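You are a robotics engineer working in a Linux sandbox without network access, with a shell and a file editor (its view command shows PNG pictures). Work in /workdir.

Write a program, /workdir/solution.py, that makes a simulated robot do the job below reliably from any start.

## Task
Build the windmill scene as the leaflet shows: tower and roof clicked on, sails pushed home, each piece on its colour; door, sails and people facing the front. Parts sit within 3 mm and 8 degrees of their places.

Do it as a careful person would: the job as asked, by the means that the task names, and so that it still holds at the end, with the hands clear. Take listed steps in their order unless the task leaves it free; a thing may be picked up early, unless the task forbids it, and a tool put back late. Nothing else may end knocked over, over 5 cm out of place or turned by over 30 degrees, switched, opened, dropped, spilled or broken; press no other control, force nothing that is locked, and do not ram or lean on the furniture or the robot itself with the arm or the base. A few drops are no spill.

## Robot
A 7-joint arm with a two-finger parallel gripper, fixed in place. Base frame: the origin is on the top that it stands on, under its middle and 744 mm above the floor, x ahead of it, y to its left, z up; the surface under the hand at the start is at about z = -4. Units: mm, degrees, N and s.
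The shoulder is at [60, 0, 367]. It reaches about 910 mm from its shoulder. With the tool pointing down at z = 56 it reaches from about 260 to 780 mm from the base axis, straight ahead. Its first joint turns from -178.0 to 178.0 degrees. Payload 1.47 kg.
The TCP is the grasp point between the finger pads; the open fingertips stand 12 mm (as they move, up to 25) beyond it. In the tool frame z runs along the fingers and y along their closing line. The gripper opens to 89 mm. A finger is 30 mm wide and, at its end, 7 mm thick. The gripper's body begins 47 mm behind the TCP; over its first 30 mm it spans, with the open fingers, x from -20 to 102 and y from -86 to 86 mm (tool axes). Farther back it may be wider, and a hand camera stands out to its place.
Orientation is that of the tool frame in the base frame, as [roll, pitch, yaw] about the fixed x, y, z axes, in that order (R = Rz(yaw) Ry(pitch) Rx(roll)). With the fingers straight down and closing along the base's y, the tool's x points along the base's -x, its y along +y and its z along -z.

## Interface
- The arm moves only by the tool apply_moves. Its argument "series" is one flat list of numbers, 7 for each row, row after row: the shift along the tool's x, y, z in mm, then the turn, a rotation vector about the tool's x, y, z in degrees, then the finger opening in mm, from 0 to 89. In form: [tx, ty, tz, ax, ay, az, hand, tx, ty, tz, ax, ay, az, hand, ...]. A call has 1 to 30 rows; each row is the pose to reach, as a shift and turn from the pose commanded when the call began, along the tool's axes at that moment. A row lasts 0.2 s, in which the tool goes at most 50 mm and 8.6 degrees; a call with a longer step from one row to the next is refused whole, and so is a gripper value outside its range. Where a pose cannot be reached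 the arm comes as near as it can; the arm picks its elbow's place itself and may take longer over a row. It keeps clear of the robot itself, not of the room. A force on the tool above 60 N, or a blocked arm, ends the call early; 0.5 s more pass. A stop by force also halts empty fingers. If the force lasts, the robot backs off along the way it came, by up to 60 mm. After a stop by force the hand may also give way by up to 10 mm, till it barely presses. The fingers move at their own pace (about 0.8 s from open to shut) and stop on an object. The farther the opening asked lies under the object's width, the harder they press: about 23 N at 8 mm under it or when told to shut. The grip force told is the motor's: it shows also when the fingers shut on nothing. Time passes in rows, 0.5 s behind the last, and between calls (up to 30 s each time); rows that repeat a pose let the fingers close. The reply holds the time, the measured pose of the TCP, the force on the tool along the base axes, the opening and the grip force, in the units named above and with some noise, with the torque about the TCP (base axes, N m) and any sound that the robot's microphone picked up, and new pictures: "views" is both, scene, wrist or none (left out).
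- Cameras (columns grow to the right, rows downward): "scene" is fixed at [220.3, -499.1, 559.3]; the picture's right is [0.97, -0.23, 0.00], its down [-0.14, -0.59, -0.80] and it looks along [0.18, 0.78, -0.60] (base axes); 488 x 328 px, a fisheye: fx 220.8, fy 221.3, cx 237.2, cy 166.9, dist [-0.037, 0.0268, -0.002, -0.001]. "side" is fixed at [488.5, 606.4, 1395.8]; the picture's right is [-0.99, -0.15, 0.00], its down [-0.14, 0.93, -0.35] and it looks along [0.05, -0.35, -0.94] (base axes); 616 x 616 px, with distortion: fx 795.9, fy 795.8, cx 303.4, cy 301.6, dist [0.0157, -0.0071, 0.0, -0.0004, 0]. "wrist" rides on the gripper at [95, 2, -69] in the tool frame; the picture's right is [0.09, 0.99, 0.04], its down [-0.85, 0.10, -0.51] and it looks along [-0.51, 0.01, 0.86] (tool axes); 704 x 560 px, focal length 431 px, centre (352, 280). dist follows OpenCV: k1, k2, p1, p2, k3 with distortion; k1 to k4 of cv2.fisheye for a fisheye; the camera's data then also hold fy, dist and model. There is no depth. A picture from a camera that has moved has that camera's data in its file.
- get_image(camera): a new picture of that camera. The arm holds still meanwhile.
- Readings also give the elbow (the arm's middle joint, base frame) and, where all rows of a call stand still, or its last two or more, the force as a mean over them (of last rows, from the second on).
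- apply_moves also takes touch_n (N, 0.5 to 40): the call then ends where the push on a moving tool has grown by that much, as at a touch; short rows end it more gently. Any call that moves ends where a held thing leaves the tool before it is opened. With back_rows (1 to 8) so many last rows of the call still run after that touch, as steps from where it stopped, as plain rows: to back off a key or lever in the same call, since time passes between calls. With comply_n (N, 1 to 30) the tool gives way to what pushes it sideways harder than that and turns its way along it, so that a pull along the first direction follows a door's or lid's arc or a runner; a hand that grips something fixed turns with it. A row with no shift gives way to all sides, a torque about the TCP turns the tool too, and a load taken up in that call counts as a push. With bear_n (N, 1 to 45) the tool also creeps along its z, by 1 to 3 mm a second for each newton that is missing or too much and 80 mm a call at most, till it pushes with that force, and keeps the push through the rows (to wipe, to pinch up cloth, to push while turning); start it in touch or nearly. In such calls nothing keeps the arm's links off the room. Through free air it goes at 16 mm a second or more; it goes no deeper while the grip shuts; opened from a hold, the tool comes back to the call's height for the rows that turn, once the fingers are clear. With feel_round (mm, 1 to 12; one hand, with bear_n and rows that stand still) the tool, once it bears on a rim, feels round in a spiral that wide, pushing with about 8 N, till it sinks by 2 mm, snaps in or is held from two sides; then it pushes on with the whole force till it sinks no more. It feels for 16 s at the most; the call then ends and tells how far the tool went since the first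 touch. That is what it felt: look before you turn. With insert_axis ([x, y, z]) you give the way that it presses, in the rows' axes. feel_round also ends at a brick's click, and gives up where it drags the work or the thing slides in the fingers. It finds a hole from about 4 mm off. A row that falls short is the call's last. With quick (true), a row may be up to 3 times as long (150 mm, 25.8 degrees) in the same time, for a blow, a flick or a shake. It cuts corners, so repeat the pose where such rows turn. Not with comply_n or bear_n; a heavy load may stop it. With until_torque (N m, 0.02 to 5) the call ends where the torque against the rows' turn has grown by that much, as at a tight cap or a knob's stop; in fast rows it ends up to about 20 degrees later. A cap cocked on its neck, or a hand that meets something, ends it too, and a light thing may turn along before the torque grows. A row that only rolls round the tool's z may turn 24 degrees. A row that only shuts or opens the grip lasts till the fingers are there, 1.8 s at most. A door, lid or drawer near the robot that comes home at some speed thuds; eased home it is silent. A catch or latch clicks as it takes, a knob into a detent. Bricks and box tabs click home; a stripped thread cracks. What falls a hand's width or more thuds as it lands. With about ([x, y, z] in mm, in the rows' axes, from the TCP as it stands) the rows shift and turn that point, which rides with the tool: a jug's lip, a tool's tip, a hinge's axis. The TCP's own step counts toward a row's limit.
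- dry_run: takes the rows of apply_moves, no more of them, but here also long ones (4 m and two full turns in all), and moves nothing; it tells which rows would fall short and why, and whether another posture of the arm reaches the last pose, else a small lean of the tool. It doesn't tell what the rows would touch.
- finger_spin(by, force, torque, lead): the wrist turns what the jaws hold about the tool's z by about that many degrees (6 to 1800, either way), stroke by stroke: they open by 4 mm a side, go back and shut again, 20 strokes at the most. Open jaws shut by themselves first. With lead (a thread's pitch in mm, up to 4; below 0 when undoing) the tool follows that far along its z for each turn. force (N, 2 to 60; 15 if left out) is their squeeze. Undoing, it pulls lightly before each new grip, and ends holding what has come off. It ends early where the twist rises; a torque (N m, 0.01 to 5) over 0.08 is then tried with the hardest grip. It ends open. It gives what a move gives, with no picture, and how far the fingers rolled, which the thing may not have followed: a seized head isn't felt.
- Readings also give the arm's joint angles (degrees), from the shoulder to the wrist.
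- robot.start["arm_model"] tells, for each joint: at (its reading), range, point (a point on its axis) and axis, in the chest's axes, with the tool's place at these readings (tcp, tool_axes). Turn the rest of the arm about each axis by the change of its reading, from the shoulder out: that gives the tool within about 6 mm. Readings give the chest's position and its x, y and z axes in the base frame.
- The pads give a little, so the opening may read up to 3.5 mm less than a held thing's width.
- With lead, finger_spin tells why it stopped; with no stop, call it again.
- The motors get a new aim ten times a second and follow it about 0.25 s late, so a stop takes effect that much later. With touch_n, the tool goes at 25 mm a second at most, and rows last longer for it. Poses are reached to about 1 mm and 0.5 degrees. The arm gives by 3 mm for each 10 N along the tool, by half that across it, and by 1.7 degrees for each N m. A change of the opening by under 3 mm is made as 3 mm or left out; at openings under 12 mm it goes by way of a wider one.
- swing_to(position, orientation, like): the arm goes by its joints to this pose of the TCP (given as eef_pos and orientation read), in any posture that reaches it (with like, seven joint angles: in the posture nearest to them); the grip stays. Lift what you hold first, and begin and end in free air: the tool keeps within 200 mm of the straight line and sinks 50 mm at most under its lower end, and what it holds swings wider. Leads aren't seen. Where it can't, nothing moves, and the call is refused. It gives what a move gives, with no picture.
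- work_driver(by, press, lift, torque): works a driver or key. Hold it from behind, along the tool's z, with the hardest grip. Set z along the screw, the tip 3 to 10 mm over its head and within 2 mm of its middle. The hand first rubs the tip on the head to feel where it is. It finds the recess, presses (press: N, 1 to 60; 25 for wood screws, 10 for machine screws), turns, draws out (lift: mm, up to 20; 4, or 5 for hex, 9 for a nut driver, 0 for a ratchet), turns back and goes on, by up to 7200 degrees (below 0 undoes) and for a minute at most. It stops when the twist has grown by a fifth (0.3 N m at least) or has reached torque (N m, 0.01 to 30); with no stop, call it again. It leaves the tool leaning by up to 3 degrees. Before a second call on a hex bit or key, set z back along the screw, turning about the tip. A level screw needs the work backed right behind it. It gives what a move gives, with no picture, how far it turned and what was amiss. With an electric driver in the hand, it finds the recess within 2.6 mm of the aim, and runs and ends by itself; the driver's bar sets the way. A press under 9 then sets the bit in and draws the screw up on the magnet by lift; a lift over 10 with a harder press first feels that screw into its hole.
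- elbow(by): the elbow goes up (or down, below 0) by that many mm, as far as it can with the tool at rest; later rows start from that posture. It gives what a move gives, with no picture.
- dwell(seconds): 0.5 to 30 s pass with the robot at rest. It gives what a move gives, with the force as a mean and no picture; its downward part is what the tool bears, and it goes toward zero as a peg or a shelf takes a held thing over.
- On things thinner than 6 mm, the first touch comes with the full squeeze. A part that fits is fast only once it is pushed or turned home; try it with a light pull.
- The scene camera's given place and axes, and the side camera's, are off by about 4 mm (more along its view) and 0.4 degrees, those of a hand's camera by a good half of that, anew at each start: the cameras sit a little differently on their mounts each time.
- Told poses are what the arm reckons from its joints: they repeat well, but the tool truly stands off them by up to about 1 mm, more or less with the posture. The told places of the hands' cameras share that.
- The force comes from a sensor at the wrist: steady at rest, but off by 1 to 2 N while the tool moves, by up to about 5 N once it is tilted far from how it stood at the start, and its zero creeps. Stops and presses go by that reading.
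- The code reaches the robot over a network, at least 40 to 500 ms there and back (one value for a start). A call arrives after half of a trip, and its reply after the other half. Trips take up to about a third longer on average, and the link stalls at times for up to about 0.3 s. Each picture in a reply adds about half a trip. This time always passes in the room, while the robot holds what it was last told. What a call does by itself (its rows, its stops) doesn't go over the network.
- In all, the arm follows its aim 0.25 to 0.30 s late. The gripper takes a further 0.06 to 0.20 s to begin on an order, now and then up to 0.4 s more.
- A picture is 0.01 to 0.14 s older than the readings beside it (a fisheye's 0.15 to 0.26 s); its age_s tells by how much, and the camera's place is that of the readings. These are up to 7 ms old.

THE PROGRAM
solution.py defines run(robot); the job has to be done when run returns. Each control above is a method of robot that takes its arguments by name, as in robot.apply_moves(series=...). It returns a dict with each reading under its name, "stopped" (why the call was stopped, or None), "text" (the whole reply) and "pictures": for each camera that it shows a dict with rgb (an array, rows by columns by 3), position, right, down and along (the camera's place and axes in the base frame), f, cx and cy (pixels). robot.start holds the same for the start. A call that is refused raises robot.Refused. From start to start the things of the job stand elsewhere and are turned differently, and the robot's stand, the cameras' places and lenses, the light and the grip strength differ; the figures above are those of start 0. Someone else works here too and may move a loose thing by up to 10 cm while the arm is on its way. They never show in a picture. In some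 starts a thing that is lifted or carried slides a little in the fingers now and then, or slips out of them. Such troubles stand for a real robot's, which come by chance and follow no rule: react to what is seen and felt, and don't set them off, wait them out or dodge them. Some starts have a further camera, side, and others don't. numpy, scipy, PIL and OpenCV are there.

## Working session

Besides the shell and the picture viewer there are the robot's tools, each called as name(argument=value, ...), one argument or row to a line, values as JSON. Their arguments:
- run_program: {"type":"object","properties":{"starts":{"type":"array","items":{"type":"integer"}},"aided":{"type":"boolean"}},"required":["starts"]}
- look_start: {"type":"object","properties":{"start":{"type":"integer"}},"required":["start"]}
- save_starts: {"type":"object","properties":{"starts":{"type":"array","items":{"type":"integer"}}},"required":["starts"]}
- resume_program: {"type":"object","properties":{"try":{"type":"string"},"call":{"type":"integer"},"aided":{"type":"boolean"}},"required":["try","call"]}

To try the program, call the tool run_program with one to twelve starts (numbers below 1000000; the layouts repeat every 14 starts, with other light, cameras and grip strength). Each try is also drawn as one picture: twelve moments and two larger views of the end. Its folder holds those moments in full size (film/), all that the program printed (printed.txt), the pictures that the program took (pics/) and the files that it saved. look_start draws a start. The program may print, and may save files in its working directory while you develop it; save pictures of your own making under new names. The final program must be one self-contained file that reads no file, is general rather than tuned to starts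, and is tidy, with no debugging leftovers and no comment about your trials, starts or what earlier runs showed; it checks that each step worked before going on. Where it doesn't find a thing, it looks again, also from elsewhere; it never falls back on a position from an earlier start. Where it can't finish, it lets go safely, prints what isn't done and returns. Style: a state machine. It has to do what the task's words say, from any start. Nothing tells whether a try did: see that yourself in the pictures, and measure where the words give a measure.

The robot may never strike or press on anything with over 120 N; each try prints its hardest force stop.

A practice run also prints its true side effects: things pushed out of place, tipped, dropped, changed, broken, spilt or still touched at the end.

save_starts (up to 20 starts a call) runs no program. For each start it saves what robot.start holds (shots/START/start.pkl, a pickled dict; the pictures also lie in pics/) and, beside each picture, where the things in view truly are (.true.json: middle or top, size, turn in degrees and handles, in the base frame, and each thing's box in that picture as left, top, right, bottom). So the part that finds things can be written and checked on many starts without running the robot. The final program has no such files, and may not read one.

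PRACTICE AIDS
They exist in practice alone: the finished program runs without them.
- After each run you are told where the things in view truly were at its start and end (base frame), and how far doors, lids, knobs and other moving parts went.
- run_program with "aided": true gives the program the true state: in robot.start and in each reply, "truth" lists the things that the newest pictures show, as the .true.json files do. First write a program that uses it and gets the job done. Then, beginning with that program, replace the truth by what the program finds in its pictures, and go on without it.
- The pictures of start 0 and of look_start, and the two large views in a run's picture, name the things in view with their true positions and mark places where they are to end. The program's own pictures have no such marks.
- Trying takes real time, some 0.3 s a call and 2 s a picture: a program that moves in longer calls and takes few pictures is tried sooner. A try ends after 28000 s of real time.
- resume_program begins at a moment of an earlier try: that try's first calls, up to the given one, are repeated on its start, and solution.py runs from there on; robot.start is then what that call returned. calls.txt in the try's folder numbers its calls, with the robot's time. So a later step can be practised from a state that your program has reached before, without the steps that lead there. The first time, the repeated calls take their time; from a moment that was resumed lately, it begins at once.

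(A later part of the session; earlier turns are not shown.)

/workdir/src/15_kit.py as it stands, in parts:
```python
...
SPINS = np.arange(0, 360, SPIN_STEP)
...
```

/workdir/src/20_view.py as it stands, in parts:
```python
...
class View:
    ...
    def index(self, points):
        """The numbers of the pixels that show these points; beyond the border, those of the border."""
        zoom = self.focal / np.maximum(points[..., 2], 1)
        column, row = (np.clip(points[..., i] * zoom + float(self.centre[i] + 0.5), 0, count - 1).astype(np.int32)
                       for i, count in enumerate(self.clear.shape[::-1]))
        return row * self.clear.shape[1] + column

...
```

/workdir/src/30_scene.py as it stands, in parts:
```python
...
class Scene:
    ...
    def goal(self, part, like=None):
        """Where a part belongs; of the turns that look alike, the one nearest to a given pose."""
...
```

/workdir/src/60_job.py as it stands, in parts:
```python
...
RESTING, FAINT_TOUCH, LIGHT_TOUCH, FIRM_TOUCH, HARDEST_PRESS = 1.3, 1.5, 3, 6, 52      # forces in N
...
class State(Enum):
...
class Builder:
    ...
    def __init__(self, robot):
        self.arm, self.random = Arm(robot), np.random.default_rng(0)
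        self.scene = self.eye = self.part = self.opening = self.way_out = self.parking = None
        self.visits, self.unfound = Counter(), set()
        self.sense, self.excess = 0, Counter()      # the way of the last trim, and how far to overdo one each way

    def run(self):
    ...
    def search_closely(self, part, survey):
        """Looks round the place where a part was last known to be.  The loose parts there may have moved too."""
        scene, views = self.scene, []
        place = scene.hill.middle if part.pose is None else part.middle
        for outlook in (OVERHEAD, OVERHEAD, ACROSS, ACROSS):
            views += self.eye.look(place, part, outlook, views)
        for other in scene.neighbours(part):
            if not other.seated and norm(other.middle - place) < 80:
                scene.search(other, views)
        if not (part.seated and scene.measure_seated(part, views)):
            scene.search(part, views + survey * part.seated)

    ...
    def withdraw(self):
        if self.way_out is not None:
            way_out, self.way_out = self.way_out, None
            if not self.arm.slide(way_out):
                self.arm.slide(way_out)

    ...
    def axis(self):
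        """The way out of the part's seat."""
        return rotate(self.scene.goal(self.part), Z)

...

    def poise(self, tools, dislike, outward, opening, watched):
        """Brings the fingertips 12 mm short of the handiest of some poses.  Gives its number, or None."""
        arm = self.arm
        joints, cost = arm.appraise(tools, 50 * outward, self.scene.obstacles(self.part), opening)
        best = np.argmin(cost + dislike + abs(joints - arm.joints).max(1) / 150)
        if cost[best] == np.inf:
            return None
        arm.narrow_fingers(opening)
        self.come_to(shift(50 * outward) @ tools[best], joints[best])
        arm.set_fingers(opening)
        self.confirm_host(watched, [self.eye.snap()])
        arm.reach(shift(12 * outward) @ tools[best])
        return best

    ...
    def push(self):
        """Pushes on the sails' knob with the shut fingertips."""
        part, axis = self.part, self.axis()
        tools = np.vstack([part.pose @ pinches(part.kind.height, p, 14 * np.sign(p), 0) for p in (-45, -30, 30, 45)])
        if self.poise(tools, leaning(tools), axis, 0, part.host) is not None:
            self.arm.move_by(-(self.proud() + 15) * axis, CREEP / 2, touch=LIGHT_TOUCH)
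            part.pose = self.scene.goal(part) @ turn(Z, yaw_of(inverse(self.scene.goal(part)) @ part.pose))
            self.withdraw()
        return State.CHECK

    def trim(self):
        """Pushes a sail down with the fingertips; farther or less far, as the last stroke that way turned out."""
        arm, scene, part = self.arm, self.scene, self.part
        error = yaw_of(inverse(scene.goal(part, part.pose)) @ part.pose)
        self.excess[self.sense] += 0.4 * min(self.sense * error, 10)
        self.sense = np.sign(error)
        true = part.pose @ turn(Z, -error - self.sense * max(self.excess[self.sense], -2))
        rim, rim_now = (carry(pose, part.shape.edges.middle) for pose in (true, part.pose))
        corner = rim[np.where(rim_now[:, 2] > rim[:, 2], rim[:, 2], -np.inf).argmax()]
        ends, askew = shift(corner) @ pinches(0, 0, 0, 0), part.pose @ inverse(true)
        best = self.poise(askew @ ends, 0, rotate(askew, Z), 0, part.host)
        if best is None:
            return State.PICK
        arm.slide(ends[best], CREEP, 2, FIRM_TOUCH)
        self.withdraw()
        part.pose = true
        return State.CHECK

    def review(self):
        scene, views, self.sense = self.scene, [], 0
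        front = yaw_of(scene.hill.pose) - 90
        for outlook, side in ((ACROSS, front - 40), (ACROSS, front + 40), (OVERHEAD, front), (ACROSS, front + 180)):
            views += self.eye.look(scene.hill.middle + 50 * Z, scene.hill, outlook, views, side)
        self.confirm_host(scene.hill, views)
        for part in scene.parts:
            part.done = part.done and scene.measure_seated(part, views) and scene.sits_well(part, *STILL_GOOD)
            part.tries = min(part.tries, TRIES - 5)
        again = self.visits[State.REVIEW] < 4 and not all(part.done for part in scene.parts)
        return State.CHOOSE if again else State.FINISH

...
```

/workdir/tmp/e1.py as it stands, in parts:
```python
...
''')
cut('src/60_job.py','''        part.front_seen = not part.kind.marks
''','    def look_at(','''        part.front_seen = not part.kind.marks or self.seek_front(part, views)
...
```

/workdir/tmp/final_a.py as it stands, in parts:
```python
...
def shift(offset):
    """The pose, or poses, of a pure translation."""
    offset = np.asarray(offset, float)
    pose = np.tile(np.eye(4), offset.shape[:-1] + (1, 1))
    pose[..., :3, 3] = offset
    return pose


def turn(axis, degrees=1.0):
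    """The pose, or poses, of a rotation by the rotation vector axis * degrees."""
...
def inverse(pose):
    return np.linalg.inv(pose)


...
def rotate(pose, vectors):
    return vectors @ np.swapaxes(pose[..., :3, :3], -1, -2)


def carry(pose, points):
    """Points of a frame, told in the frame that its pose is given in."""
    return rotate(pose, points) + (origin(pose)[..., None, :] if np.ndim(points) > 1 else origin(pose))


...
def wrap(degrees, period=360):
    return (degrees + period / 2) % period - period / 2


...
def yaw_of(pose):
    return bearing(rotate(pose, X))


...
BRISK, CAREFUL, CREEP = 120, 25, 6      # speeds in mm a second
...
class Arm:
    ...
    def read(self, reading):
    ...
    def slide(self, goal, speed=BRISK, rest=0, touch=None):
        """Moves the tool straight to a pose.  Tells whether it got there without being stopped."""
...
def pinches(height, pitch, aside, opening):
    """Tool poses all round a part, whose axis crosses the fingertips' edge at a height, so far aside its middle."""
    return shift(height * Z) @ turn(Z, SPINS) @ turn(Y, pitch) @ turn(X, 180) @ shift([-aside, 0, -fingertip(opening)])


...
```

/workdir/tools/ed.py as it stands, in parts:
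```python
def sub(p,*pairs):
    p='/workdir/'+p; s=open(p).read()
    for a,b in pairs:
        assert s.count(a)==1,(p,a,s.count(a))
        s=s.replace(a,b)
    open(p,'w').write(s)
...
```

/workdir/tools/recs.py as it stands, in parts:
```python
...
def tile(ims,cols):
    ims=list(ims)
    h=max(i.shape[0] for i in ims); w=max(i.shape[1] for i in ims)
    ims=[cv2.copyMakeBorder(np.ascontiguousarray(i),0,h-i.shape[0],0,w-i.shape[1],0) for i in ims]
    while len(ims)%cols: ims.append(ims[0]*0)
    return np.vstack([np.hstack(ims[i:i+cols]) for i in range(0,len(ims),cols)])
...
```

```bash
cd /workdir; grep -n -A32 "def sail" src/15_kit.py
```

```text
47:def sails_skins():
48-    skins = [lathe("axle", (0, 0), (2.7, 0), (2.7, 22), "knob", (4.7, 22.1), (4.6, 26), (5.7, 26.3), (5.6, 39.5),
49-                   (2.6, 42), (0, 42))]
50-    for angle in range(45, 360, 90):
51-        out, side = heading(angle), heading(angle + 90)
52-        skins += [plank("spar", 5 * out - 1.1 * side + 27 * Z, 2.2 * side, 2.8 * Z, 42.7 * out),
53-                  plank("cloth", 15 * out + 1.2 * side + 27.9 * Z, 11.7 * side, 0.9 * Z, 32.9 * out)]
54-    return skins
55-
56-
57-def cypress_skins():
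58-    return [lathe("green spot", *BASE, (2.4, 5), (2.4, 8),
59-                  "green", (4, 8), (7.2, 13.8), (7.8, 27.8), (6.8, 43.4), (3.5, 57.1), (0.6, 65.3), (0, 65.6))]
60-
61-
62-def sack_skins():
63-    return [lathe("yellow", *BASE, "sacking", (7.5, 8), (7.5, 17.4), (3, 22.6), (4.7, 26.8), (0, 27))]
64-
65-
66-def well_skins():
67-    return [lathe("slate", *BASE[:3], (7.8, 17.1), (7.3, 17.4), (5.8, 17.5), (5.7, 15.9), "water", (0, 15.5))]
68-
69-
70-def figure_skins(coat, legs, hat, brim, *load):
71-    """A clay figure: a man, or without legs a woman, with a load in the hands."""
72-    skins = [lathe(coat, *BASE, (0, 5))]
73-    if legs:
74-        skins += [lathe(legs, (2.6, 5), (2.4, 15.4), at=(side * 3.1, 0, 0)) for side in (-1, 1)]
75-        skins += [lathe(coat, (0, 15.4), (6.7, 15.6), (6.2, 22), (6.1, 30.3), (3.2, 33.7))]
76-    else:
77-        skins += [lathe(coat, (6.9, 5), (6.8, 16), (5.5, 22), (5.7, 30.3), (3.2, 33.7)),
78-                  lathe("linen", (7.2, 8.4), (7.1, 16), (6.3, 20.5), arc=43)]
79-    skins += [lathe("skin", (2.7, 33.4), (3.5, 35), (3.8, 38),
```

```bash
cd /workdir && cat src/40_body.py | sed -n 1,175p; cat src/55_grip.py
```

```text
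# ---------------------------------------------------------------- the robot's body

WIDE_OPEN = 89
FAR = 30                # gaps beyond this count alike

# Boxes are rows of (x from, x to, y from, y to, z from, z to, radius of the edges) in their link's frame.
HAND = [(-22, 28, -53, 53, -85, -47, 6), (-38, 38, -53, 53, -155, -85, 16), (-57, -30, -16, 16, -124, -83, 2),
        (70, 113, -24, 22, -106, -57, 8), (30, 85, -12, 12, -135, -90, 8), (-20, 20, -62, 0, -185, -150, 8),
        (-42, 42, -42, 42, -310, -115, 40)]
UPPER_ARM = [(-60, 60, -60, 60, -300, 0, 58), (-10, 110, -100, 100, -60, 60, 55)]
FOREARM = [(-50, 50, -75, 116, -60, 50, 35), (-50, 50, -50, 116, -330, 0, 45)]
WRIST = [(-120, 50, -70, 60, -50, 50, 45)]


def fingertip(opening):
    """How far the fingertips stand beyond the TCP: the fingers swing on links of 55 mm."""
    return np.sqrt(55 ** 2 - (opening / 2 - 8.9) ** 2) - 30.5


def finger_boxes(opening):
    inner, tip = opening / 2, fingertip(opening)
    spans = [(0, 7.5, -10, 0), (0, 14.5, -45, -10), (2, 25, -58, -36), (min(0, 8.5 - opening / 4), 41, -100, -52)]
    return [(-16, 16, *sorted((side * (inner + a), side * (inner + b))), tip + back, tip + front, 2)
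            for side in (-1, 1) for a, b, back, front in spans]


def box_gaps(points, boxes):
    """Distances of points from boxes, negative inside."""
    radius = boxes[..., 6]
    beyond = np.maximum(boxes[..., 0:6:2] - points, points - boxes[..., 1:6:2]) + radius[..., None]
    outside = np.maximum(beyond, 0)
    return np.sqrt(np.einsum("...i,...i", outside, outside)) - radius


def lowest(poses, boxes):
    """How low some boxes reach in each pose of their frame."""
    boxes = np.asarray(boxes)
    core = boxes[:, :6].reshape(-1, 3, 2) + boxes[:, 6, None, None] * [1, -1]
    return ((poses[:, None, 2, :3, None] * core).min(3).sum(2) - boxes[:, 6]).min(1) + poses[:, 2, 3]


def box_corners(box):
    return np.array(list(product(box[0:2], box[2:4], box[4:6])), float)


def column(middle, radius, top):
    angle, height = lattice((0, 360, 700 / radius), (0, top, 14)).T
    return np.add(middle, radius * heading(angle) + height[:, None] * Z)


# The robot's own stand: its plate, the foot under it and the mast behind.
PLATE = (-145, 144, -131, 226, 76, 104)
STAND = np.vstack([lattice((*PLATE[0:2], 9), (*PLATE[2:4], 9), (*PLATE[4:6], 28)),
                   column((0, 0, 0), 116, 76), column((-108, 178, 0), 45, 900)])


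class Obstacles:
    """Points that the robot has to keep clear of, in bundles of neighbours, and the table top."""

    def __init__(self, points, table):
        points = np.resize(np.float32(points), (1, 2 ** int(np.ceil(np.log2(len(points)))), 3))
        while points.shape[1] > 32:
            widest = np.ptp(points, axis=1).argmax(1)
            order = np.take_along_axis(points, widest[:, None, None], 2).argsort(1)
            points = np.take_along_axis(points, order, 1).reshape(2 * len(points), -1, 3)
        self.points, self.table = points, table
        self.middles = (points.max(1) + points.min(1)) / 2
        self.radii = norm(points - self.middles[:, None]).max(1)

    def gaps(self, poses, boxes):
        """How near a link's boxes come to anything, for each of the link's poses."""
        poses, boxes = np.float32(poses), np.float32(boxes)
        if len(poses) > 100:
            return np.concatenate([self.gaps(some, boxes) for some in np.array_split(poses, 2)])
        gaps = np.minimum(lowest(poses, boxes) - self.table, FAR)
        axes, places = poses[:, :3, :3], origin(poses)[:, None]
        middles = (self.middles - places) @ axes
        whole = np.where([1, 0, 1, 0, 1, 0, 1], boxes.min(0), boxes.max(0))
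        pose, bundle = np.nonzero(box_gaps(middles, whole) - self.radii < gaps[:, None])
        rough = box_gaps(middles[pose, bundle][:, None], boxes)
        np.minimum.at(gaps, pose, rough.min(1) + self.radii[bundle])
        pair, box = np.nonzero(rough - self.radii[bundle, None] < gaps[pose, None])
        pose, bundle = pose[pair], bundle[pair]
        fine = box_gaps((self.points[bundle] - places[pose]) @ axes[pose], boxes[box, None])
        np.minimum.at(gaps, pose, fine.min(1))
        return gaps


def pose_in(reading):
    pose = shift(reading["eef_pos"])
    pose[:3, :3] = Rotation.from_euler("xyz", reading["orientation"], degrees=True).as_matrix()
    return pose


class Chain:
    """The arm's joints.  Every method takes and gives many postures or poses at once."""

    def __init__(self, start):
        model = start["arm_model"]
        self.at, self.limits = np.array(model["at"]), np.array(model["range"]).T
        self.shoulder = np.add(model["point"][0], start["chest position"])
        self.points = np.add(model["point"], start["chest position"])
        self.axes = unit(model["axis"])
        self.crosses = np.cross(np.eye(3), self.axes[:, None])
        self.tool = inverse(self.motions(np.array([start["joint angles"]]))[0, 6]) @ pose_in(start)
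        self.links = [(joint, self.frame(*axes), boxes) for joint, axes, boxes in
                      [(2, (2, 3, 2), UPPER_ARM), (4, (5, 5, 4), FOREARM), (5, (5, 5, 6), WRIST)]]

    def frame(self, point, y, z):
        frame = shift(self.points[point])
        frame[:3, :3] = np.stack([np.cross(self.axes[y], self.axes[z]), self.axes[y], self.axes[z]], 1)
        return frame

    def motions(self, joints):
        """How each link is moved from where the model has it."""
        angle = np.radians(joints - self.at)[..., None, None]
        own = np.tile(np.eye(4), angle.shape)
        own[..., :3, :3] += np.sin(angle) * self.crosses + (1 - np.cos(angle)) * (self.crosses @ self.crosses)
        own[..., :3, 3] = self.points - np.einsum("njab,jb->nja", own[..., :3, :3], self.points)
        for joint in range(1, 7):
            own[:, joint] = own[:, joint - 1] @ own[:, joint]
        return own

    def poses(self, joints):
        return self.motions(joints)[:, 6] @ self.tool

    def jacobians(self, joints):
        """The tool's poses, and how the joints move it; 5 mm count as much as a degree."""
        motions = self.motions(joints)
        tool = motions[:, 6] @ self.tool
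        axes = np.einsum("njab,jb->nja", motions[..., :3, :3], self.axes)
        points = np.einsum("njab,jb->nja", motions[..., :3, :3], self.points) + origin(motions)
        sweep = np.radians(np.cross(axes, origin(tool)[:, None] - points)) / 5
        return tool, np.concatenate([sweep, axes], 2).swapaxes(1, 2)

    def plain_postures(self, goals):
        """First guesses: the arm in one plane, elbow up, with its last joint turned to suit."""
        joints = np.tile([0.0, 10, 0, 115, 0, 45, 0], (len(goals), 1))
        joints[:, 0] = bearing(origin(goals) - 150 * goals[:, :3, 2] - self.shoulder)
        tool = self.poses(joints)
        tool = swivel(tool[:, :3, 2], goals[:, :3, 2]) @ tool
        joints[:, 6] = turn_of(inverse(tool) @ goals)[:, 2]
        return joints

    def solve(self, goals, like=None, rounds=20):
        """Postures that come as near as they can to the goals, and how awkward each is (infinite if short)."""
        joints = self.plain_postures(goals) if like is None else np.array(like, float)
        for left in range(rounds, -1, -1):
            tool, jacobian = self.jacobians(joints)
            error = np.hstack([(origin(goals) - origin(tool)) / 5, turn_of(goals @ inverse(tool))])
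            square = jacobian @ jacobian.swapaxes(1, 2)
            if left:
                wish = -joints * [0, 0, 0.5, 0, 0.25, 0, 0]
                wish[:, 6] = np.clip(joints[:, 6], -155, 155) - joints[:, 6]
                wish *= like is None and left > 4
                rest = error - np.einsum("nij,nj->ni", jacobian, wish)
                step = wish + (np.linalg.solve(square + 2e-3 * np.eye(6), rest[..., None]) * jacobian).sum(1)
                joints += step / np.maximum(1, abs(step).max(1, keepdims=True) / 20)
                if like is None:
                    joints[:, 6] = wrap(joints[:, 6])
                joints[:, 3] = np.maximum(joints[:, 3], 27)
        slack = np.minimum(joints - self.limits[0], self.limits[1] - joints).min(1)
        agility = np.sqrt(abs(np.linalg.eigvalsh(square)[:, 0]))
        strain = (8 / np.maximum(slack, 1)) ** 2 + (0.1 / (agility + 1e-3)) ** 2 + (joints[:, 2] / 60) ** 2
        return joints, np.where((norm(error) < 0.15) & (slack > 3), strain, np.inf)

    def gaps(self, joints, obstacles):
        """How near the arm's links come to anything in each posture."""
        motions = self.motions(joints)
        return np.min([obstacles.gaps(motions[:, joint] @ frame, boxes) for joint, frame, boxes in self.links], 0)

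# ---------------------------------------------------------------- gripping

STANDOFF = 90           # the length of the straight way to a part or its place, and back
PLAY = 12               # how much wider than a part the fingers open
PITCHES = (-75, -60, -45, -30, -17, -8, 0, 8, 17, 30, 45, 60, 75)

Style = namedtuple("Style", "poses dislikes width")         # tool poses all round a part, in its frame
Grip = namedtuple("Grip", "cost pose joints width")
Shove = namedtuple("Shove", "cost pose joints stroke")
NO_GRIP = Grip(np.inf, None, None, None)


def pinches(height, pitch, aside, opening):
    """Tool poses all round a part, whose axis crosses the fingertips' edge at a height, so far aside its middle."""
    return shift(height * Z) @ turn(Z, SPINS) @ turn(Y, pitch) @ turn(X, 180) @ shift([-aside, 0, -fingertip(opening)])


def proper_grips(kind):
    """The ways to hold a part with its foot free."""
    askew = abs(wrap(SPINS, 180))
    for (rank, (height, leeway)), pitch in product(enumerate(kind.holds), PITCHES):
        amiss = np.where(askew > leeway, np.inf, 0.3 * askew / leeway * (len(kind.marks) > 0))
        deepest = 15 * np.sin(np.radians(pitch))
        for aside in [deepest] + [edge for edge in (-9, 0, 9) if abs(edge - deepest) > 4.5]:
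            dislike = 1.5 * rank + abs(aside - deepest) / 12 + ((pitch - 3) / 45) ** 2
            yield Style(pinches(height, pitch, aside, kind.width), dislike + amiss, kind.width)


def makeshift_grips(kind):
    """The ways to fetch a fallen part anyhow: across it, best from the side of its top, or by its ends."""
    ones = np.ones(len(SPINS))
    for (rank, share), pitch, side, depth in product(enumerate((0.42, 0.2, 0.65)), range(45, 181, 15), (1, -1), (4, 1)):
        poses = pinches(share * kind.height, side * pitch, 0, kind.width) @ shift(depth * Z)
        yield Style(poses, (2 * rank + pitch / 15 + 4 - depth) * ones, kind.width)
    for side, aside in product((90, -90), (0, 9, -9)) if kind.height + PLAY < WIDE_OPEN else ():
        poses = shift(kind.height / 2 * Z) @ turn(Z, SPINS) @ turn(X, side)
        yield Style(poses @ shift([aside, 0, 6 - fingertip(kind.height)]), (9 + abs(aside) / 6) * ones, kind.height)


def choose_grip(arm, scene, part, lift, random, styles, goal=None, period=ROUND):
    """The best grip that suits both where a part is and its goal, which may be turned by any number of periods."""
    obstacles, itself, best = scene.obstacles(part), Obstacles(part.kind.hull, -np.inf), NO_GRIP
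    for poses, dislikes, width in sorted(styles(part.kind), key=lambda style: style.dislikes.min()):
        if dislikes.min() + 0.5 > best.cost:
            break
        tools = part.pose @ poses
        cost = dislikes + crowding(itself.gaps(poses, HAND), 2) + (rotate(tools, Y) @ unit(lift) / 0.15) ** 2
        if part.tries > 2:
            cost += 2 * random.random(len(SPINS))
        for share in (0, 0.3, 0.6):
            nearing = inverse(part.pose) @ shift(share * lift) @ tools
            cost[itself.gaps(nearing, finger_boxes(width + (PLAY if share else PLAY / 2))) < 0.5] = np.inf
        if goal is None:
            cost += leaning(tools)
        elif cost.min() < best.cost:
            putting = arm.appraise(goal @ poses, rotate(goal, STANDOFF * Z), obstacles, width + PLAY)[1]
            putting += leaning(goal @ poses)
            cost += np.resize(putting.reshape(-1, period // SPIN_STEP).min(0), len(SPINS))
        if cost.min() < best.cost:
            joints, taking = arm.appraise(tools, lift, obstacles, width + PLAY)
            cost += taking
            if cost.min() < best.cost:
                best = Grip(cost.min(), poses[cost.argmin()], joints[cost.argmin()], width)
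    return best


def shove_strokes(scene, part):
    """The strokes by which a hemmed-in part could be pushed, and the dislike of each: more room is better."""
    points, strokes = scene.points(part), np.vstack([length * heading(SPINS) for length in (30, 60)])
    others = Obstacles(points[points[:, 2] > part.points[:, 2].min() + 7], -np.inf)
    gaps = np.array([others.gaps(shift(step / 6 * strokes) @ part.pose, part.kind.boxes) for step in range(7)])
    ends = part.middle + strokes
    room = others.gaps(shift(ends), [(-45, 45, -45, 45, -45, 200, 45)])
    fine = (gaps.min(0) > np.minimum(gaps[0] - 1.5, 2)) & scene.open[cell_at(ends + 50 * unit(strokes))]
    return strokes[fine], (((norm(ends) - HANDY_REACH) / 90) ** 2 - room / 5)[fine]


def choose_shove(arm, scene, part, random):
    """Where the shut fingertips can be set down behind a part, and the stroke that pushes it toward the open."""
    azimuth, lean, roll = lattice((0, 330, 30), (0, 56, 28), (0, 270, 90)).T
    tips = turn(Z, azimuth) @ turn(Y, 180 - lean) @ turn(Z, roll) @ shift(-fingertip(0) * Z)
    tips = shift(np.outer(part.points[:, 2].min() + 6 - lowest(tips, finger_boxes(0)), Z)) @ tips
    itself, everything, others = Obstacles(part.points, -np.inf), scene.obstacles(), scene.obstacles(part)
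    options = [(dislike + 8 * abs(share - 0.45) + random.random(), stroke, share)
               for stroke, dislike in zip(*shove_strokes(scene, part)) for share in (0.45, 0.1, 0.8)]
    best = Shove(np.inf, None, None, None)
    for dislike, stroke, share in sorted(options, key=lambda option: option[0]):
        if dislike + 3 > best.cost:
            break
        point = carry(part.pose, share * part.kind.height * Z) * [1, 1, 0]
        behind = shift(point - np.outer(range(15, 90, 5), unit(stroke)))[:, None] @ tips
        free = itself.gaps(behind.reshape(-1, 4, 4), finger_boxes(0)).reshape(len(behind), -1) > 3
        poses = behind[free.argmax(0), np.arange(len(tips))]
        joints, cost = arm.appraise(poses, -STANDOFF * poses[:, :3, 2], everything, 0)
        if cost.min() < np.inf:
            cost += dislike + leaning(poses) + arm.appraise(poses, stroke, others, 0)[1]
        if cost.min() < best.cost:
            best = Shove(cost.min(), poses[cost.argmin()], joints[cost.argmin()], stroke)
    return best
```

```bash
cd /workdir && cat src/45_arm.py; sed -n 95,169p src/15_kit.py
```

```text
# ---------------------------------------------------------------- moving

BRISK, CAREFUL, CREEP = 120, 25, 6      # speeds in mm a second
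ROW_TIME = 0.2
SIDE_GIVE = 0.2                         # mm that the arm gives for each newton across the tool
ROUTE_GAP, LOWEST_CRUISE = 22, 125
CRUISE_HEIGHTS = np.array([145, 250, 350])
DRAWN_IN = [(-20, 132), (-3, 106), (2, 118)]     # second and fourth joint of postures with the hand high and near
LEVERS = [14, 14, 9, 11, 5, 5, 2]       # mm that a degree of each joint can move the hand

Load = namedtuple("Load", "pose boxes width")       # a held part, in the tool's frame


class Setback(Exception):
    """A step did not work out; the robot has to look again."""


def crowding(gaps, least):
    """What it costs to come so near to things: nothing when far off, and no end under the least gap."""
    return np.where(gaps < least, np.inf, 2.5 * least ** 1.5 * (1 / np.maximum(gaps, least) - 1 / FAR))


def leaning(tools):
    """What it costs to hold the hand other than straight down."""
    return ((180 - tilt_of(tools)) / 40) ** 2


class Arm:
    """Moves the robot, and keeps its latest readings."""

    def __init__(self, robot):
        self.robot, self.chain = robot, Chain(robot.start)
        self.opening, self.load, self.clicks = WIDE_OPEN, None, 0
        self.read(robot.start)
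        self.aim = self.pose

    def read(self, reading):
        self.pose, self.joints = pose_in(reading), np.array(reading["joint angles"], float)
        self.width, self.stopped = reading["grip_width"], reading["stopped"]
        self.force = np.array(reading.get("mean force", reading["contact_force"]), float)
        self.clicks += "snap" in str(reading.get("heard"))
        if self.load and (self.width < max(self.load.width - 8, 2) or "left the tool" in str(self.stopped)):
            self.aim = self.pose
            raise Setback("the part slipped from the fingers")

    def holds(self):
        """Whether the load is still between the fingers after a moment's rest."""
        self.load = self.load._replace(width=self.robot.dwell(seconds=1)["grip_width"])
        return self.load.width > 4

    def slide(self, goal, speed=BRISK, rest=0, touch=None):
        """Moves the tool straight to a pose.  Tells whether it got there without being stopped."""
        start, way = self.aim, inverse(self.aim) @ goal
        whole = np.r_[origin(way), turn_of(way)]
        count = int(np.ceil(max(min(norm(whole[:3]) / speed / ROW_TIME, 30 - rest), norm(whole[3:]) / 8, 1)))
        rows = [np.r_[whole * min(row / count, 1), self.opening] for row in range(1, count + rest + 1)]
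        guard = {"touch_n": touch} if touch else {}
        self.read(self.robot.apply_moves(series=np.ravel(rows).tolist(), **guard))
        if self.stopped and "row's line" in self.stopped:
            got = origin(inverse(start) @ self.pose) @ whole[:3] / max(whole[:3] @ whole[:3], 1e-9)
            self.aim = start @ shift(got * whole[:3]) @ turn(whole[3:], np.clip(got, 0, 1))
        else:
            self.aim = self.pose if self.stopped else goal
        return not self.stopped

    def move_by(self, offset, speed=BRISK, rest=0, touch=None):
        return self.slide(shift(offset) @ self.aim, speed, rest, touch)

    def reach(self, goal, speed=BRISK, touch=None):
        """Moves the tool straight to a pose through what should be free air."""
        if not self.slide(goal, speed, 2, touch):
            raise Setback(f"the way was not free: {self.stopped}")

    def feel_round(self, direction, force):
        """Rubs what is held round on a rim.  Tells whether it was felt to sink in, or to be in already."""
        self.read(self.robot.apply_moves(series=[0, 0, 0, 0, 0, 0, self.opening] * 2, bear_n=force, feel_round=3,
                                         insert_axis=rotate(inverse(self.aim), direction).tolist()))
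        self.aim = self.pose
        return "it sank" in str(self.stopped)

    def give_way(self, axis, force):
        """The shift that brings the force on the tool, across an axis, toward the given one."""
        push = self.force - force
        return SIDE_GIVE * (push - axis * (push @ axis))

    def pause(self):
        """Holds still for a steady reading of the force."""
        self.slide(self.aim, rest=2)

    def relax(self, axis, force):
        """Gives way a little across an axis, till the force on the tool is about the given one."""
        start = origin(self.aim)
        self.pause()
        for _ in range(10):
            step = self.give_way(axis, force)
            if norm(step) < 0.1 or norm(origin(self.aim) - start) > 1.6:
                break
            self.move_by(step, rest=2)

    def set_fingers(self, opening):
        if opening != self.opening:
            self.opening = opening
            self.slide(self.aim, rest=1)

    def narrow_fingers(self, opening):
        """Brings empty fingers to this opening at the most."""
        before = self.opening
        self.set_fingers(min(before, opening))
        if self.width > opening + 3.5:
            self.set_fingers(before)
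            raise Setback("something is between the fingers")

    def swing(self, joints, goal=None, splits=5):
        """Turns the joints straight to a posture.  A way that is too long to foresee, or is refused, is halved."""
        pose = self.chain.poses(joints[None])[0] if goal is None else goal
        if abs(joints - self.joints)[:6].max() < 60 and self.swing_to(pose, joints):
            return
        if splits:
            self.swing((self.joints + joints) / 2, None, splits - 1)
            self.swing(joints, goal, splits - 1)
        elif norm(origin(pose) - origin(self.aim)) < 60 and norm(turn_of(inverse(self.aim) @ pose)) < 30:
            self.reach(pose)
        else:
            raise Setback("the arm finds no way")

    def swing_to(self, pose, joints):
        """Tells whether the robot took the order."""
        angles = Rotation.from_matrix(pose[:3, :3]).as_euler("xyz", degrees=True)
        try:
            self.read(self.robot.swing_to(position=origin(pose).tolist(), orientation=angles.tolist(),
                                          like=joints.tolist()))
        except self.robot.Refused:
            return False
        self.aim = self.pose if self.stopped else pose
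        if self.stopped:
            raise Setback(self.stopped)
        return True

    def appraise(self, poses, lift, obstacles, opening, spare=0):
        """The postures from which to come straight to some poses from a lift away, and what each would cost.

        Where room to spare is asked for, nothing may stand between the fingers either.
        """
        way = shift(np.multiply.outer([0, 0.2, 0.5, 1] if lift.any() else [0], np.atleast_2d(lift))) @ poses
        joints, cost = np.zeros((len(poses), 7)), np.zeros(len(poses))
        for boxes, least in ((finger_boxes(opening) + finger_boxes(0) * (spare > 0), 2), (HAND, 4)):
            gaps = obstacles.gaps(way.reshape(-1, 4, 4), boxes).reshape(len(way), -1)
            cost += crowding(gaps.min(0), max(least, spare))
        free = np.isfinite(cost)
        if free.any():
            low, low_strain = self.chain.solve(poses[free])
            joints[free], high_strain = self.chain.solve(way[-1, free], low, 6)
            gaps = np.minimum(self.chain.gaps(low, obstacles), self.chain.gaps(joints[free], obstacles))
            cost[free] += np.maximum(low_strain, high_strain) + crowding(gaps, max(8, spare))
        return joints, cost

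    def gaps(self, joints, obstacles):
        """How near the arm, the hand or its load come to anything in each posture."""
        poses = self.chain.poses(joints)
        return np.min([self.chain.gaps(joints, obstacles),
                       *(obstacles.gaps(poses @ frame, boxes) for frame, boxes in self.solids())], 0)

    def solids(self):
        return [(np.eye(4), HAND + finger_boxes(self.width))] + ([self.load[:2]] if self.load else [])

    def heights(self, poses):
        """How low the hand or its load reach in each pose."""
        return np.min([lowest(poses @ frame, boxes) for frame, boxes in self.solids()], 0)

    def waypoints(self, ends, table):
        """Postures that a route may pass: above each of its ends, and with the arm drawn in."""
        postures = []
        for end, pose in zip(ends, self.chain.poses(ends)):
            rises = table + CRUISE_HEIGHTS - self.heights(pose[None])
            inward = -unit((origin(pose) - self.chain.shoulder) * [1, 1, 0])
            goals = shift([max(rise, 10) * (Z + share * inward) for rise in rises for share in (0, 0.7, -0.5)]) @ pose
            above, strain = self.chain.solve(goals, np.tile(end, (len(goals), 1)))
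            postures += list(above[strain < 15])
        for (first, *_, last), (second, fourth) in product(np.linspace(*ends, 3), DRAWN_IN):
            postures.append([np.clip(first, -100, 75), second, 0, fourth, 0, 180 - fourth - second, last])
        return postures

    def route_to(self, joints, obstacles, cruise):
        """The postures on the shortest clear way to a posture, or None.  It passes low or close only at its ends."""
        ends = np.array([self.joints, joints])
        end_poses, end_gaps = self.chain.poses(ends), self.gaps(ends, obstacles)

        def clear(postures):
            poses = self.chain.poses(postures)
            away = origin(poses)[:, None] - origin(end_poses)
            floor = np.min(self.heights(end_poses) - 25 + norm(away[..., :2]), 1)
            least = np.min(np.minimum(0.6 * end_gaps, end_gaps - 1) + 0.08 * norm(away), 1)
            fine = self.heights(poses) > np.minimum(floor, cruise)
            if fine.any():
                fine[fine] = self.gaps(postures[fine], obstacles) > np.minimum(least[fine], ROUTE_GAP)
            return fine

        nodes = np.array(self.waypoints(ends, obstacles.table))
        nodes = np.vstack([ends, nodes[clear(nodes)]])
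        lengths = norm((nodes[:, None] - nodes) * LEVERS)
        costs, tested = lengths + 100, set()
        while True:
            onward, legs = dijkstra(costs, indices=1, return_predecessors=True)[1], []
            if onward[0] < 0:
                return None
            while not legs or legs[-1][1] != 1:
                start = legs[-1][1] if legs else 0
                legs.append((start, onward[start]))
            for a, b in sorted(set(legs) - tested, key=lambda leg: -lengths[leg]):
                way = np.linspace(nodes[a], nodes[b], 3 + int(lengths[a, b] / 14))
                if not (clear(way[1::6]).all() and clear(way).all()):
                    costs[a, b] = costs[b, a] = np.inf
                    break
                tested.add((a, b))
            else:
                return [nodes[b] for _, b in legs]

    def travel(self, goal, joints, obstacles):
        """Takes the tool to a pose in the given posture.  Tells whether there was a clear way."""
        cruise, level = obstacles.table + LOWEST_CRUISE, self.heights(self.pose[None])[0] - 25
        route = self.route_to(joints, obstacles, cruise)
        if route is None and level < cruise:
            route = self.route_to(joints, obstacles, level)
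        if route is None:
            return False
        for posture in route[:-1]:
            self.swing(posture)
        self.swing(joints, goal)
        return True
    "miller": ("white", "grey", "white", 3.9, "bread", (0, 17), (1.7, 18), (3, 21), (1.8, 25.5), (0, 26.6)),
}


SPIN_STEP = ROUND = 15
SPINS = np.arange(0, 360, SPIN_STEP)


class Kind:
    """A sort of part.  It is described in kit units and keeps its measures in mm.

    paints, middle: its main paints, and the height at which they are looked for
    tilts: the ways it can rest
    period: the turn about its axis after which it looks the same
    sunk: how deep it goes into its seat
    width: how thick it is between the fingers
    holds: how far down the fingertips may reach, and how far they may then be turned from its sides; best first
    marks: the paint of its back, then the paints that only its front has
    press: for a part that has to be pressed home, the height at which the fingertips bear on it, and their opening
    slack: how far it may shift and turn in the fingers: across the pads, between them and along its axis
    """

    def __init__(self, scale, skins, paints, middle, tilts=(0,), period=360, sunk=0, width=0, holds=(), marks=(),
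                 press=(), slack=(FIXED, 1, 2, FIXED, 2, 2)):
        self.shape, self.seated = Shape(skins, scale), Shape(skins, scale, sunk) if sunk else None
        self.paints, self.marks = ([PAINT[name] for name in names] for names in (paints, marks))
        self.middle, self.sunk, self.width = scale * middle * Z, scale * sunk, scale * width
        self.holds = [(scale * height, leeway) for height, leeway in holds]
        self.press = [scale * length for length in press]
        self.period, self.spins, self.slack, self.hull = period, period == 90, slack, self.shape.hull
        self.height, self.radius = self.hull[:, 2].max(), norm(self.hull[:, :2]).max()
        self.tilts, self.rests = tilts, [self.resting(tilt) for tilt in tilts]

    def resting(self, tilt):
        """The poses in which it rests at this tilt."""
        step = 15 if self.spins or not tilt else 45
        yaw, roll = lattice((0, 345 if tilt else 0, 15), (0, max(self.period - step, 0), step)).T
        return self.grounded(turn(Z, yaw) @ turn(Y, tilt) @ turn(Z, roll))

    def grounded(self, poses):
        """The poses shifted so that it touches the ground, with its middle over the origin."""
        height = carry(poses, self.hull)[..., 2].min(-1, keepdims=True)
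        return shift(-carry(poses, self.middle) * [1, 1, 0] - height * Z) @ poses

    @cached_property
    def boxes(self):
        """Boxes round its slices."""
        slices = np.round(self.hull[:, 2] / 12)
        return [(*np.ravel([piece.min(0), piece.max(0)], "F"), 1)
                for piece in (self.hull[slices == level] for level in np.unique(slices))]


def hill_kind(scale):
    return Kind(scale, hill_skins(), ["plaster"], HILL_TOP)


def part_kinds(scale):
    small = {"sunk": HILL_TOP - SPOT_FLOOR, "width": 15.6}
    cypress = Kind(scale, cypress_skins(), ["green"], 30, [0, 90], ROUND, holds=[(22, 90), (28, 90), (36, 90)], **small)
    kinds = {
        "tower": Kind(scale, tower_skins(), ["stone"], 38, [0, 91], sunk=6.9, width=33, holds=[(38, 90), (48, 90)],
                      marks=["stone", "door"], press=(73, 22), slack=(FIXED, 1, 2, FIXED, 2, FIXED)),
        "roof": Kind(scale, roof_skins(), ["tile"], 25, [0, 46, 83, 131], sunk=6, width=35, holds=[(11, 90), (16, 90)],
                     marks=["timber", "brass"], press=(41, 0)),
        "sails": Kind(scale, sails_skins(), ["knob"], 35, [0, 36, 78, 160], 90, sunk=22, width=11.4,
                      holds=[(32, 90), (34, 90)], slack=(0.2, 0.5, 0.2, FIXED, 0.1, 2)),
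        "left cypress": cypress, "right cypress": cypress,
        "sack": Kind(scale, sack_skins(), ["sacking"], 13, [0, 92], ROUND, holds=[(9, 90), (13, 90)], **small),
        "well": Kind(scale, well_skins(), ["slate", "water"], 9, [0, 90], ROUND, holds=[(9, 90), (12, 90)], **small),
    }
    for name, looks in FIGURES.items():
        coat, legs, _, _, load = looks[:5]
        kinds[name] = Kind(scale, figure_skins(*looks), [coat], 22, [0, 93], holds=[(20, 15), (27, 90)],
                           marks=[coat, load] if legs else [coat, load, "linen"], **small)
    return kinds
```

```bash
cd /workdir && cat src/00_head.py
```

```text
"""Builds the windmill scene of the leaflet, seeing with the wrist camera alone.

Lengths are in mm, except those of the kit's parts: these are in kit units (the
hill is 200 long) and the size of a unit is measured on the hill.  A pose is a
4 x 4 matrix.  A part's frame has its origin in the middle of its foot, z along
its axis and its front toward -y.
"""
from collections import Counter, namedtuple
from copy import copy
from enum import Enum, auto
from functools import cached_property, partial
from itertools import product

import cv2
import numpy as np
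from scipy.sparse.csgraph import dijkstra
from scipy.spatial.transform import Rotation

X, Y, Z = np.eye(3)
FIXED = 1e-4            # the spread of a number that a fit has to leave alone


# ---------------------------------------------------------------- geometry

def unit(v):
    v = np.asarray(v, float)
    return v / np.maximum(np.linalg.norm(v, axis=-1, keepdims=True), 1e-12)


def norm(v):
    return np.linalg.norm(v, axis=-1)


def dot(a, b):
    return (a * b).sum(-1)


def shift(offset):
    """The pose, or poses, of a pure translation."""
    offset = np.asarray(offset, float)
    pose = np.tile(np.eye(4), offset.shape[:-1] + (1, 1))
    pose[..., :3, 3] = offset
    return pose


def turn(axis, degrees=1.0):
    """The pose, or poses, of a rotation by the rotation vector axis * degrees."""
    vector = np.asarray(axis, float) * np.asarray(degrees, float)[..., None]
    pose = np.tile(np.eye(4), vector.shape[:-1] + (1, 1))
    matrix = Rotation.from_rotvec(vector.reshape(-1, 3), degrees=True).as_matrix()
    pose[..., :3, :3] = matrix.reshape(vector.shape[:-1] + (3, 3))
    return pose


def inverse(pose):
    return np.linalg.inv(pose)


def origin(pose):
    return pose[..., :3, 3]


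def rotate(pose, vectors):
    return vectors @ np.swapaxes(pose[..., :3, :3], -1, -2)


def carry(pose, points):
    """Points of a frame, told in the frame that its pose is given in."""
    return rotate(pose, points) + (origin(pose)[..., None, :] if np.ndim(points) > 1 else origin(pose))


def turn_of(pose):
    """A pose's rotation vector in degrees."""
    return Rotation.from_matrix(pose[..., :3, :3]).as_rotvec(degrees=True)


def angle_between(a, b):
    return np.degrees(np.arccos(np.clip(dot(unit(a), unit(b)), -1, 1)))


def bearing(v):
    return np.degrees(np.arctan2(v[..., 1], v[..., 0]))


def heading(degrees):
    a = np.radians(degrees)
    return np.stack([np.cos(a), np.sin(a), 0 * a], -1)


def wrap(degrees, period=360):
    return (degrees + period / 2) % period - period / 2


def swivel(a, b):
    """The shortest rotation that takes direction a to direction b."""
    return turn(unit(np.cross(a, b)), angle_between(a, b))


def twisted(pose, twist, pivot):
    """The pose turned by twist[3:] and shifted by twist[:3], both in the frame of the pivot."""
    return pivot @ shift(twist[..., :3]) @ turn(twist[..., 3:]) @ inverse(pivot) @ pose


def tilt_of(pose):
    return angle_between(rotate(pose, Z), Z)


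def yaw_of(pose):
    return bearing(rotate(pose, X))


def upright(pose):
    return shift(origin(pose)) @ turn(Z, yaw_of(pose))


def lattice(*spans):
    """All points of a grid; each span is (from, to, step)."""
    axes = [np.linspace(a, b, 1 + int(np.ceil((b - a) / step))) for a, b, step in spans]
    return np.stack(np.meshgrid(*axes, indexing="ij"), -1).reshape(-1, len(spans))
```

```bash
cd /workdir
cat > /tmp/e.py <<'E'
import sys; sys.path.insert(0,'tools')
from ed import sub
s=open('src/60_job.py').read()
a=s.index('    def trim(self):'); b=s.index('    def review(self):')
new='''    def trim(self):
        """Turns the sails true: an edge of the shut fingertips pushes squarely on the upper edge of a sail."""
        scene, part = self.scene, self.part
        true, error = part.pose @ turn(Z, -self.spin()), wrap(self.spin(), part.kind.period)
        sense = 1 if error > 0 else -1
        sail, edge = true @ turn(Z, 90 - 45 * sense), scene.scale * np.array(SAIL_EDGES[sense])
        tips = carry(sail, edge) - np.outer(np.tile(TIP_EDGES, 2), rotate(true, sense * X))
        ends = shift(tips) @ turn(Z, yaw_of(true)) @ pinches(0, 0, 0, 0)[SPINS % 90 == 0]
        outward, stroke = rotate(sail, sense * Y), edge[0] * np.tan(np.radians(abs(error)))
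        best = self.poise(shift(stroke * outward) @ ends, 0, outward, 0, part.host)
        if best is None:
            return State.PICK
        self.arm.slide(ends[best], CREEP, 2, LIGHT_TOUCH)
        part.pose = true
        self.withdraw()
        return State.CHECK

'''
open('src/60_job.py','w').write(s[:a]+new+s[b:])
sub('src/60_job.py',
 ("        self.sense, self.excess = 0, Counter()      # the way of the last trim, and how far to overdo one each way\n",""),
 ("scene, views, self.sense = self.scene, [], 0","scene, views = self.scene, []"),
 ("part.pose = self.scene.goal(part) @ turn(Z, yaw_of(inverse(self.scene.goal(part)) @ part.pose))","part.pose = self.scene.goal(part) @ turn(Z, self.spin())"),
 ("    def poise(self,",'''    def spin(self):
        """How far the seated part is turned about its axis."""
        return yaw_of(inverse(self.scene.goal(self.part)) @ self.part.pose)

    def poise(self,'''))
sub('src/40_body.py',("FAR = 30 ","TIP_EDGES = 15, 7       # how far the shut fingertips span from their middle, along the tool's x and y\nFAR = 30 "))
E
python /tmp/e.py; sed -n 1,30p src/15_kit.py; grep -n -A12 "def goal" src/30_scene.py; grep -n -B2 -A16 "def lay_out_parts" src/30_scene.py
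```

```text
# ---------------------------------------------------------------- the kit

HILL_TOP, SPOT_FLOOR, SOCKET_FLOOR = 14, 9.9, 6
SOCKET = (-36.5, 20.5)
SPOTS = {
    "left cypress": ((-80.9, 29.3), "green spot"), "right cypress": ((80.9, 29.3), "green spot"),
    "drummer": ((45.7, 29.3), "red"), "shepherd": ((10.5, 29.3), "brown"),
    "sack": ((-80.9, -29.3), "yellow"), "well": ((65.6, -1.1), "slate"),
    "water carrier": ((80.9, -29.3), "blue"), "lavender seller": ((45.7, -29.3), "purple"),
    "miller": ((10.5, -29.3), "white"),
}
BASE = ((0, 0), (7.5, 0), (8, 0.6), (8, 4.5), (7.4, 5))


def hill_skins():
    long, wide, corner = 90.7, 38.6, 9.3
    rim = [[x, y, 90 * i + a] for i, (x, y) in enumerate([(long, wide), (-long, wide), (-long, -wide), (long, -wide)])
           for a in range(0, 91, 15)] + [[long, wide, 360]]
    rim = resampled(np.multiply(rim, [1, 1, 0.1]), 2.5)[0]
    flank = np.array([(0, 0), (0, 3), (0, 6), (0, 9), (0, 13.8), (-0.2, HILL_TOP)])
    grid = (rim * [1, 1, 0])[:, None] + heading(10 * rim[:, 2])[:, None] * (corner + flank[:, :1]) + Z * flank[:, 1:]
    label = sheet("linen", (-32.5, -wide - corner - 0.2, 2.3), 65 * X, 8.4 * Z)
    skins = [skin(grid, ["plaster"], True), label]
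    top, edges = sheet("plaster", (-95, -44, HILL_TOP), 190 * X, 88 * Y, step=0.8)
    hollows = [(SOCKET, "hollow", 13.6, SOCKET_FLOOR)] + [(at, paint, 8.4, SPOT_FLOOR) for at, paint in SPOTS.values()]
    for at, paint, radius, floor in hollows:
        top = pick(top, norm(top.middle[:, :2] - at) > radius + 0.7)
        skins.append(lathe("plaster", (radius + 1, HILL_TOP), (radius, HILL_TOP), (radius, floor),
                           paint, (0, floor), at=(*at, 0)))
157:    def goal(self, part, like=None):
158-        """Where a part belongs; of the turns that look alike, the one nearest to a given pose."""
159-        goal = part.host.pose @ part.seat
160-        if tilt_of(goal) < 45:
161-            goal = shift(origin(goal)) @ turn(Z, yaw_of(self.hill.pose))
162-        if like is None:
163-            return goal
164-        spin = yaw_of(inverse(goal) @ like)
165-        return goal @ turn(Z, spin if part.kind.period == ROUND else spin - wrap(spin, part.kind.period))
166-
167-    def parking_place(self, near):
168-        """A place on the table with room all round, in easy reach."""
169-        free = np.uint8(self.open)
403-        self.clutter = self.clutter[tally(views, self.clutter, TABLE)[1] < 0.3]
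404-
405:    def lay_out_parts(self):
406-        """Lists the parts in the leaflet's order, each with its seat, at the size that the hill has."""
407-        kinds, scale, earlier = part_kinds(self.scale), self.scale, self.parts
408-        tower = Part("tower", kinds["tower"], self.hill, shift(scale * np.r_[SOCKET, 7]))
409-        roof = Part("roof", kinds["roof"], tower, shift(scale * 67 * Z))
410-        sails = Part("sail cross", kinds["sails"], roof, shift(scale * np.array([0, 6.2, 13.6])) @ turn(X, 90))
411-        self.parts = [tower, roof, sails] + [Part(name, kinds[name], self.hill, shift(scale * np.r_[at, SPOT_FLOOR]))
412-                                             for name, (at, _) in SPOTS.items()]
413-        for part, same in zip(self.parts, earlier):
414-            part.pose, part.lost = same.pose, same.lost
```

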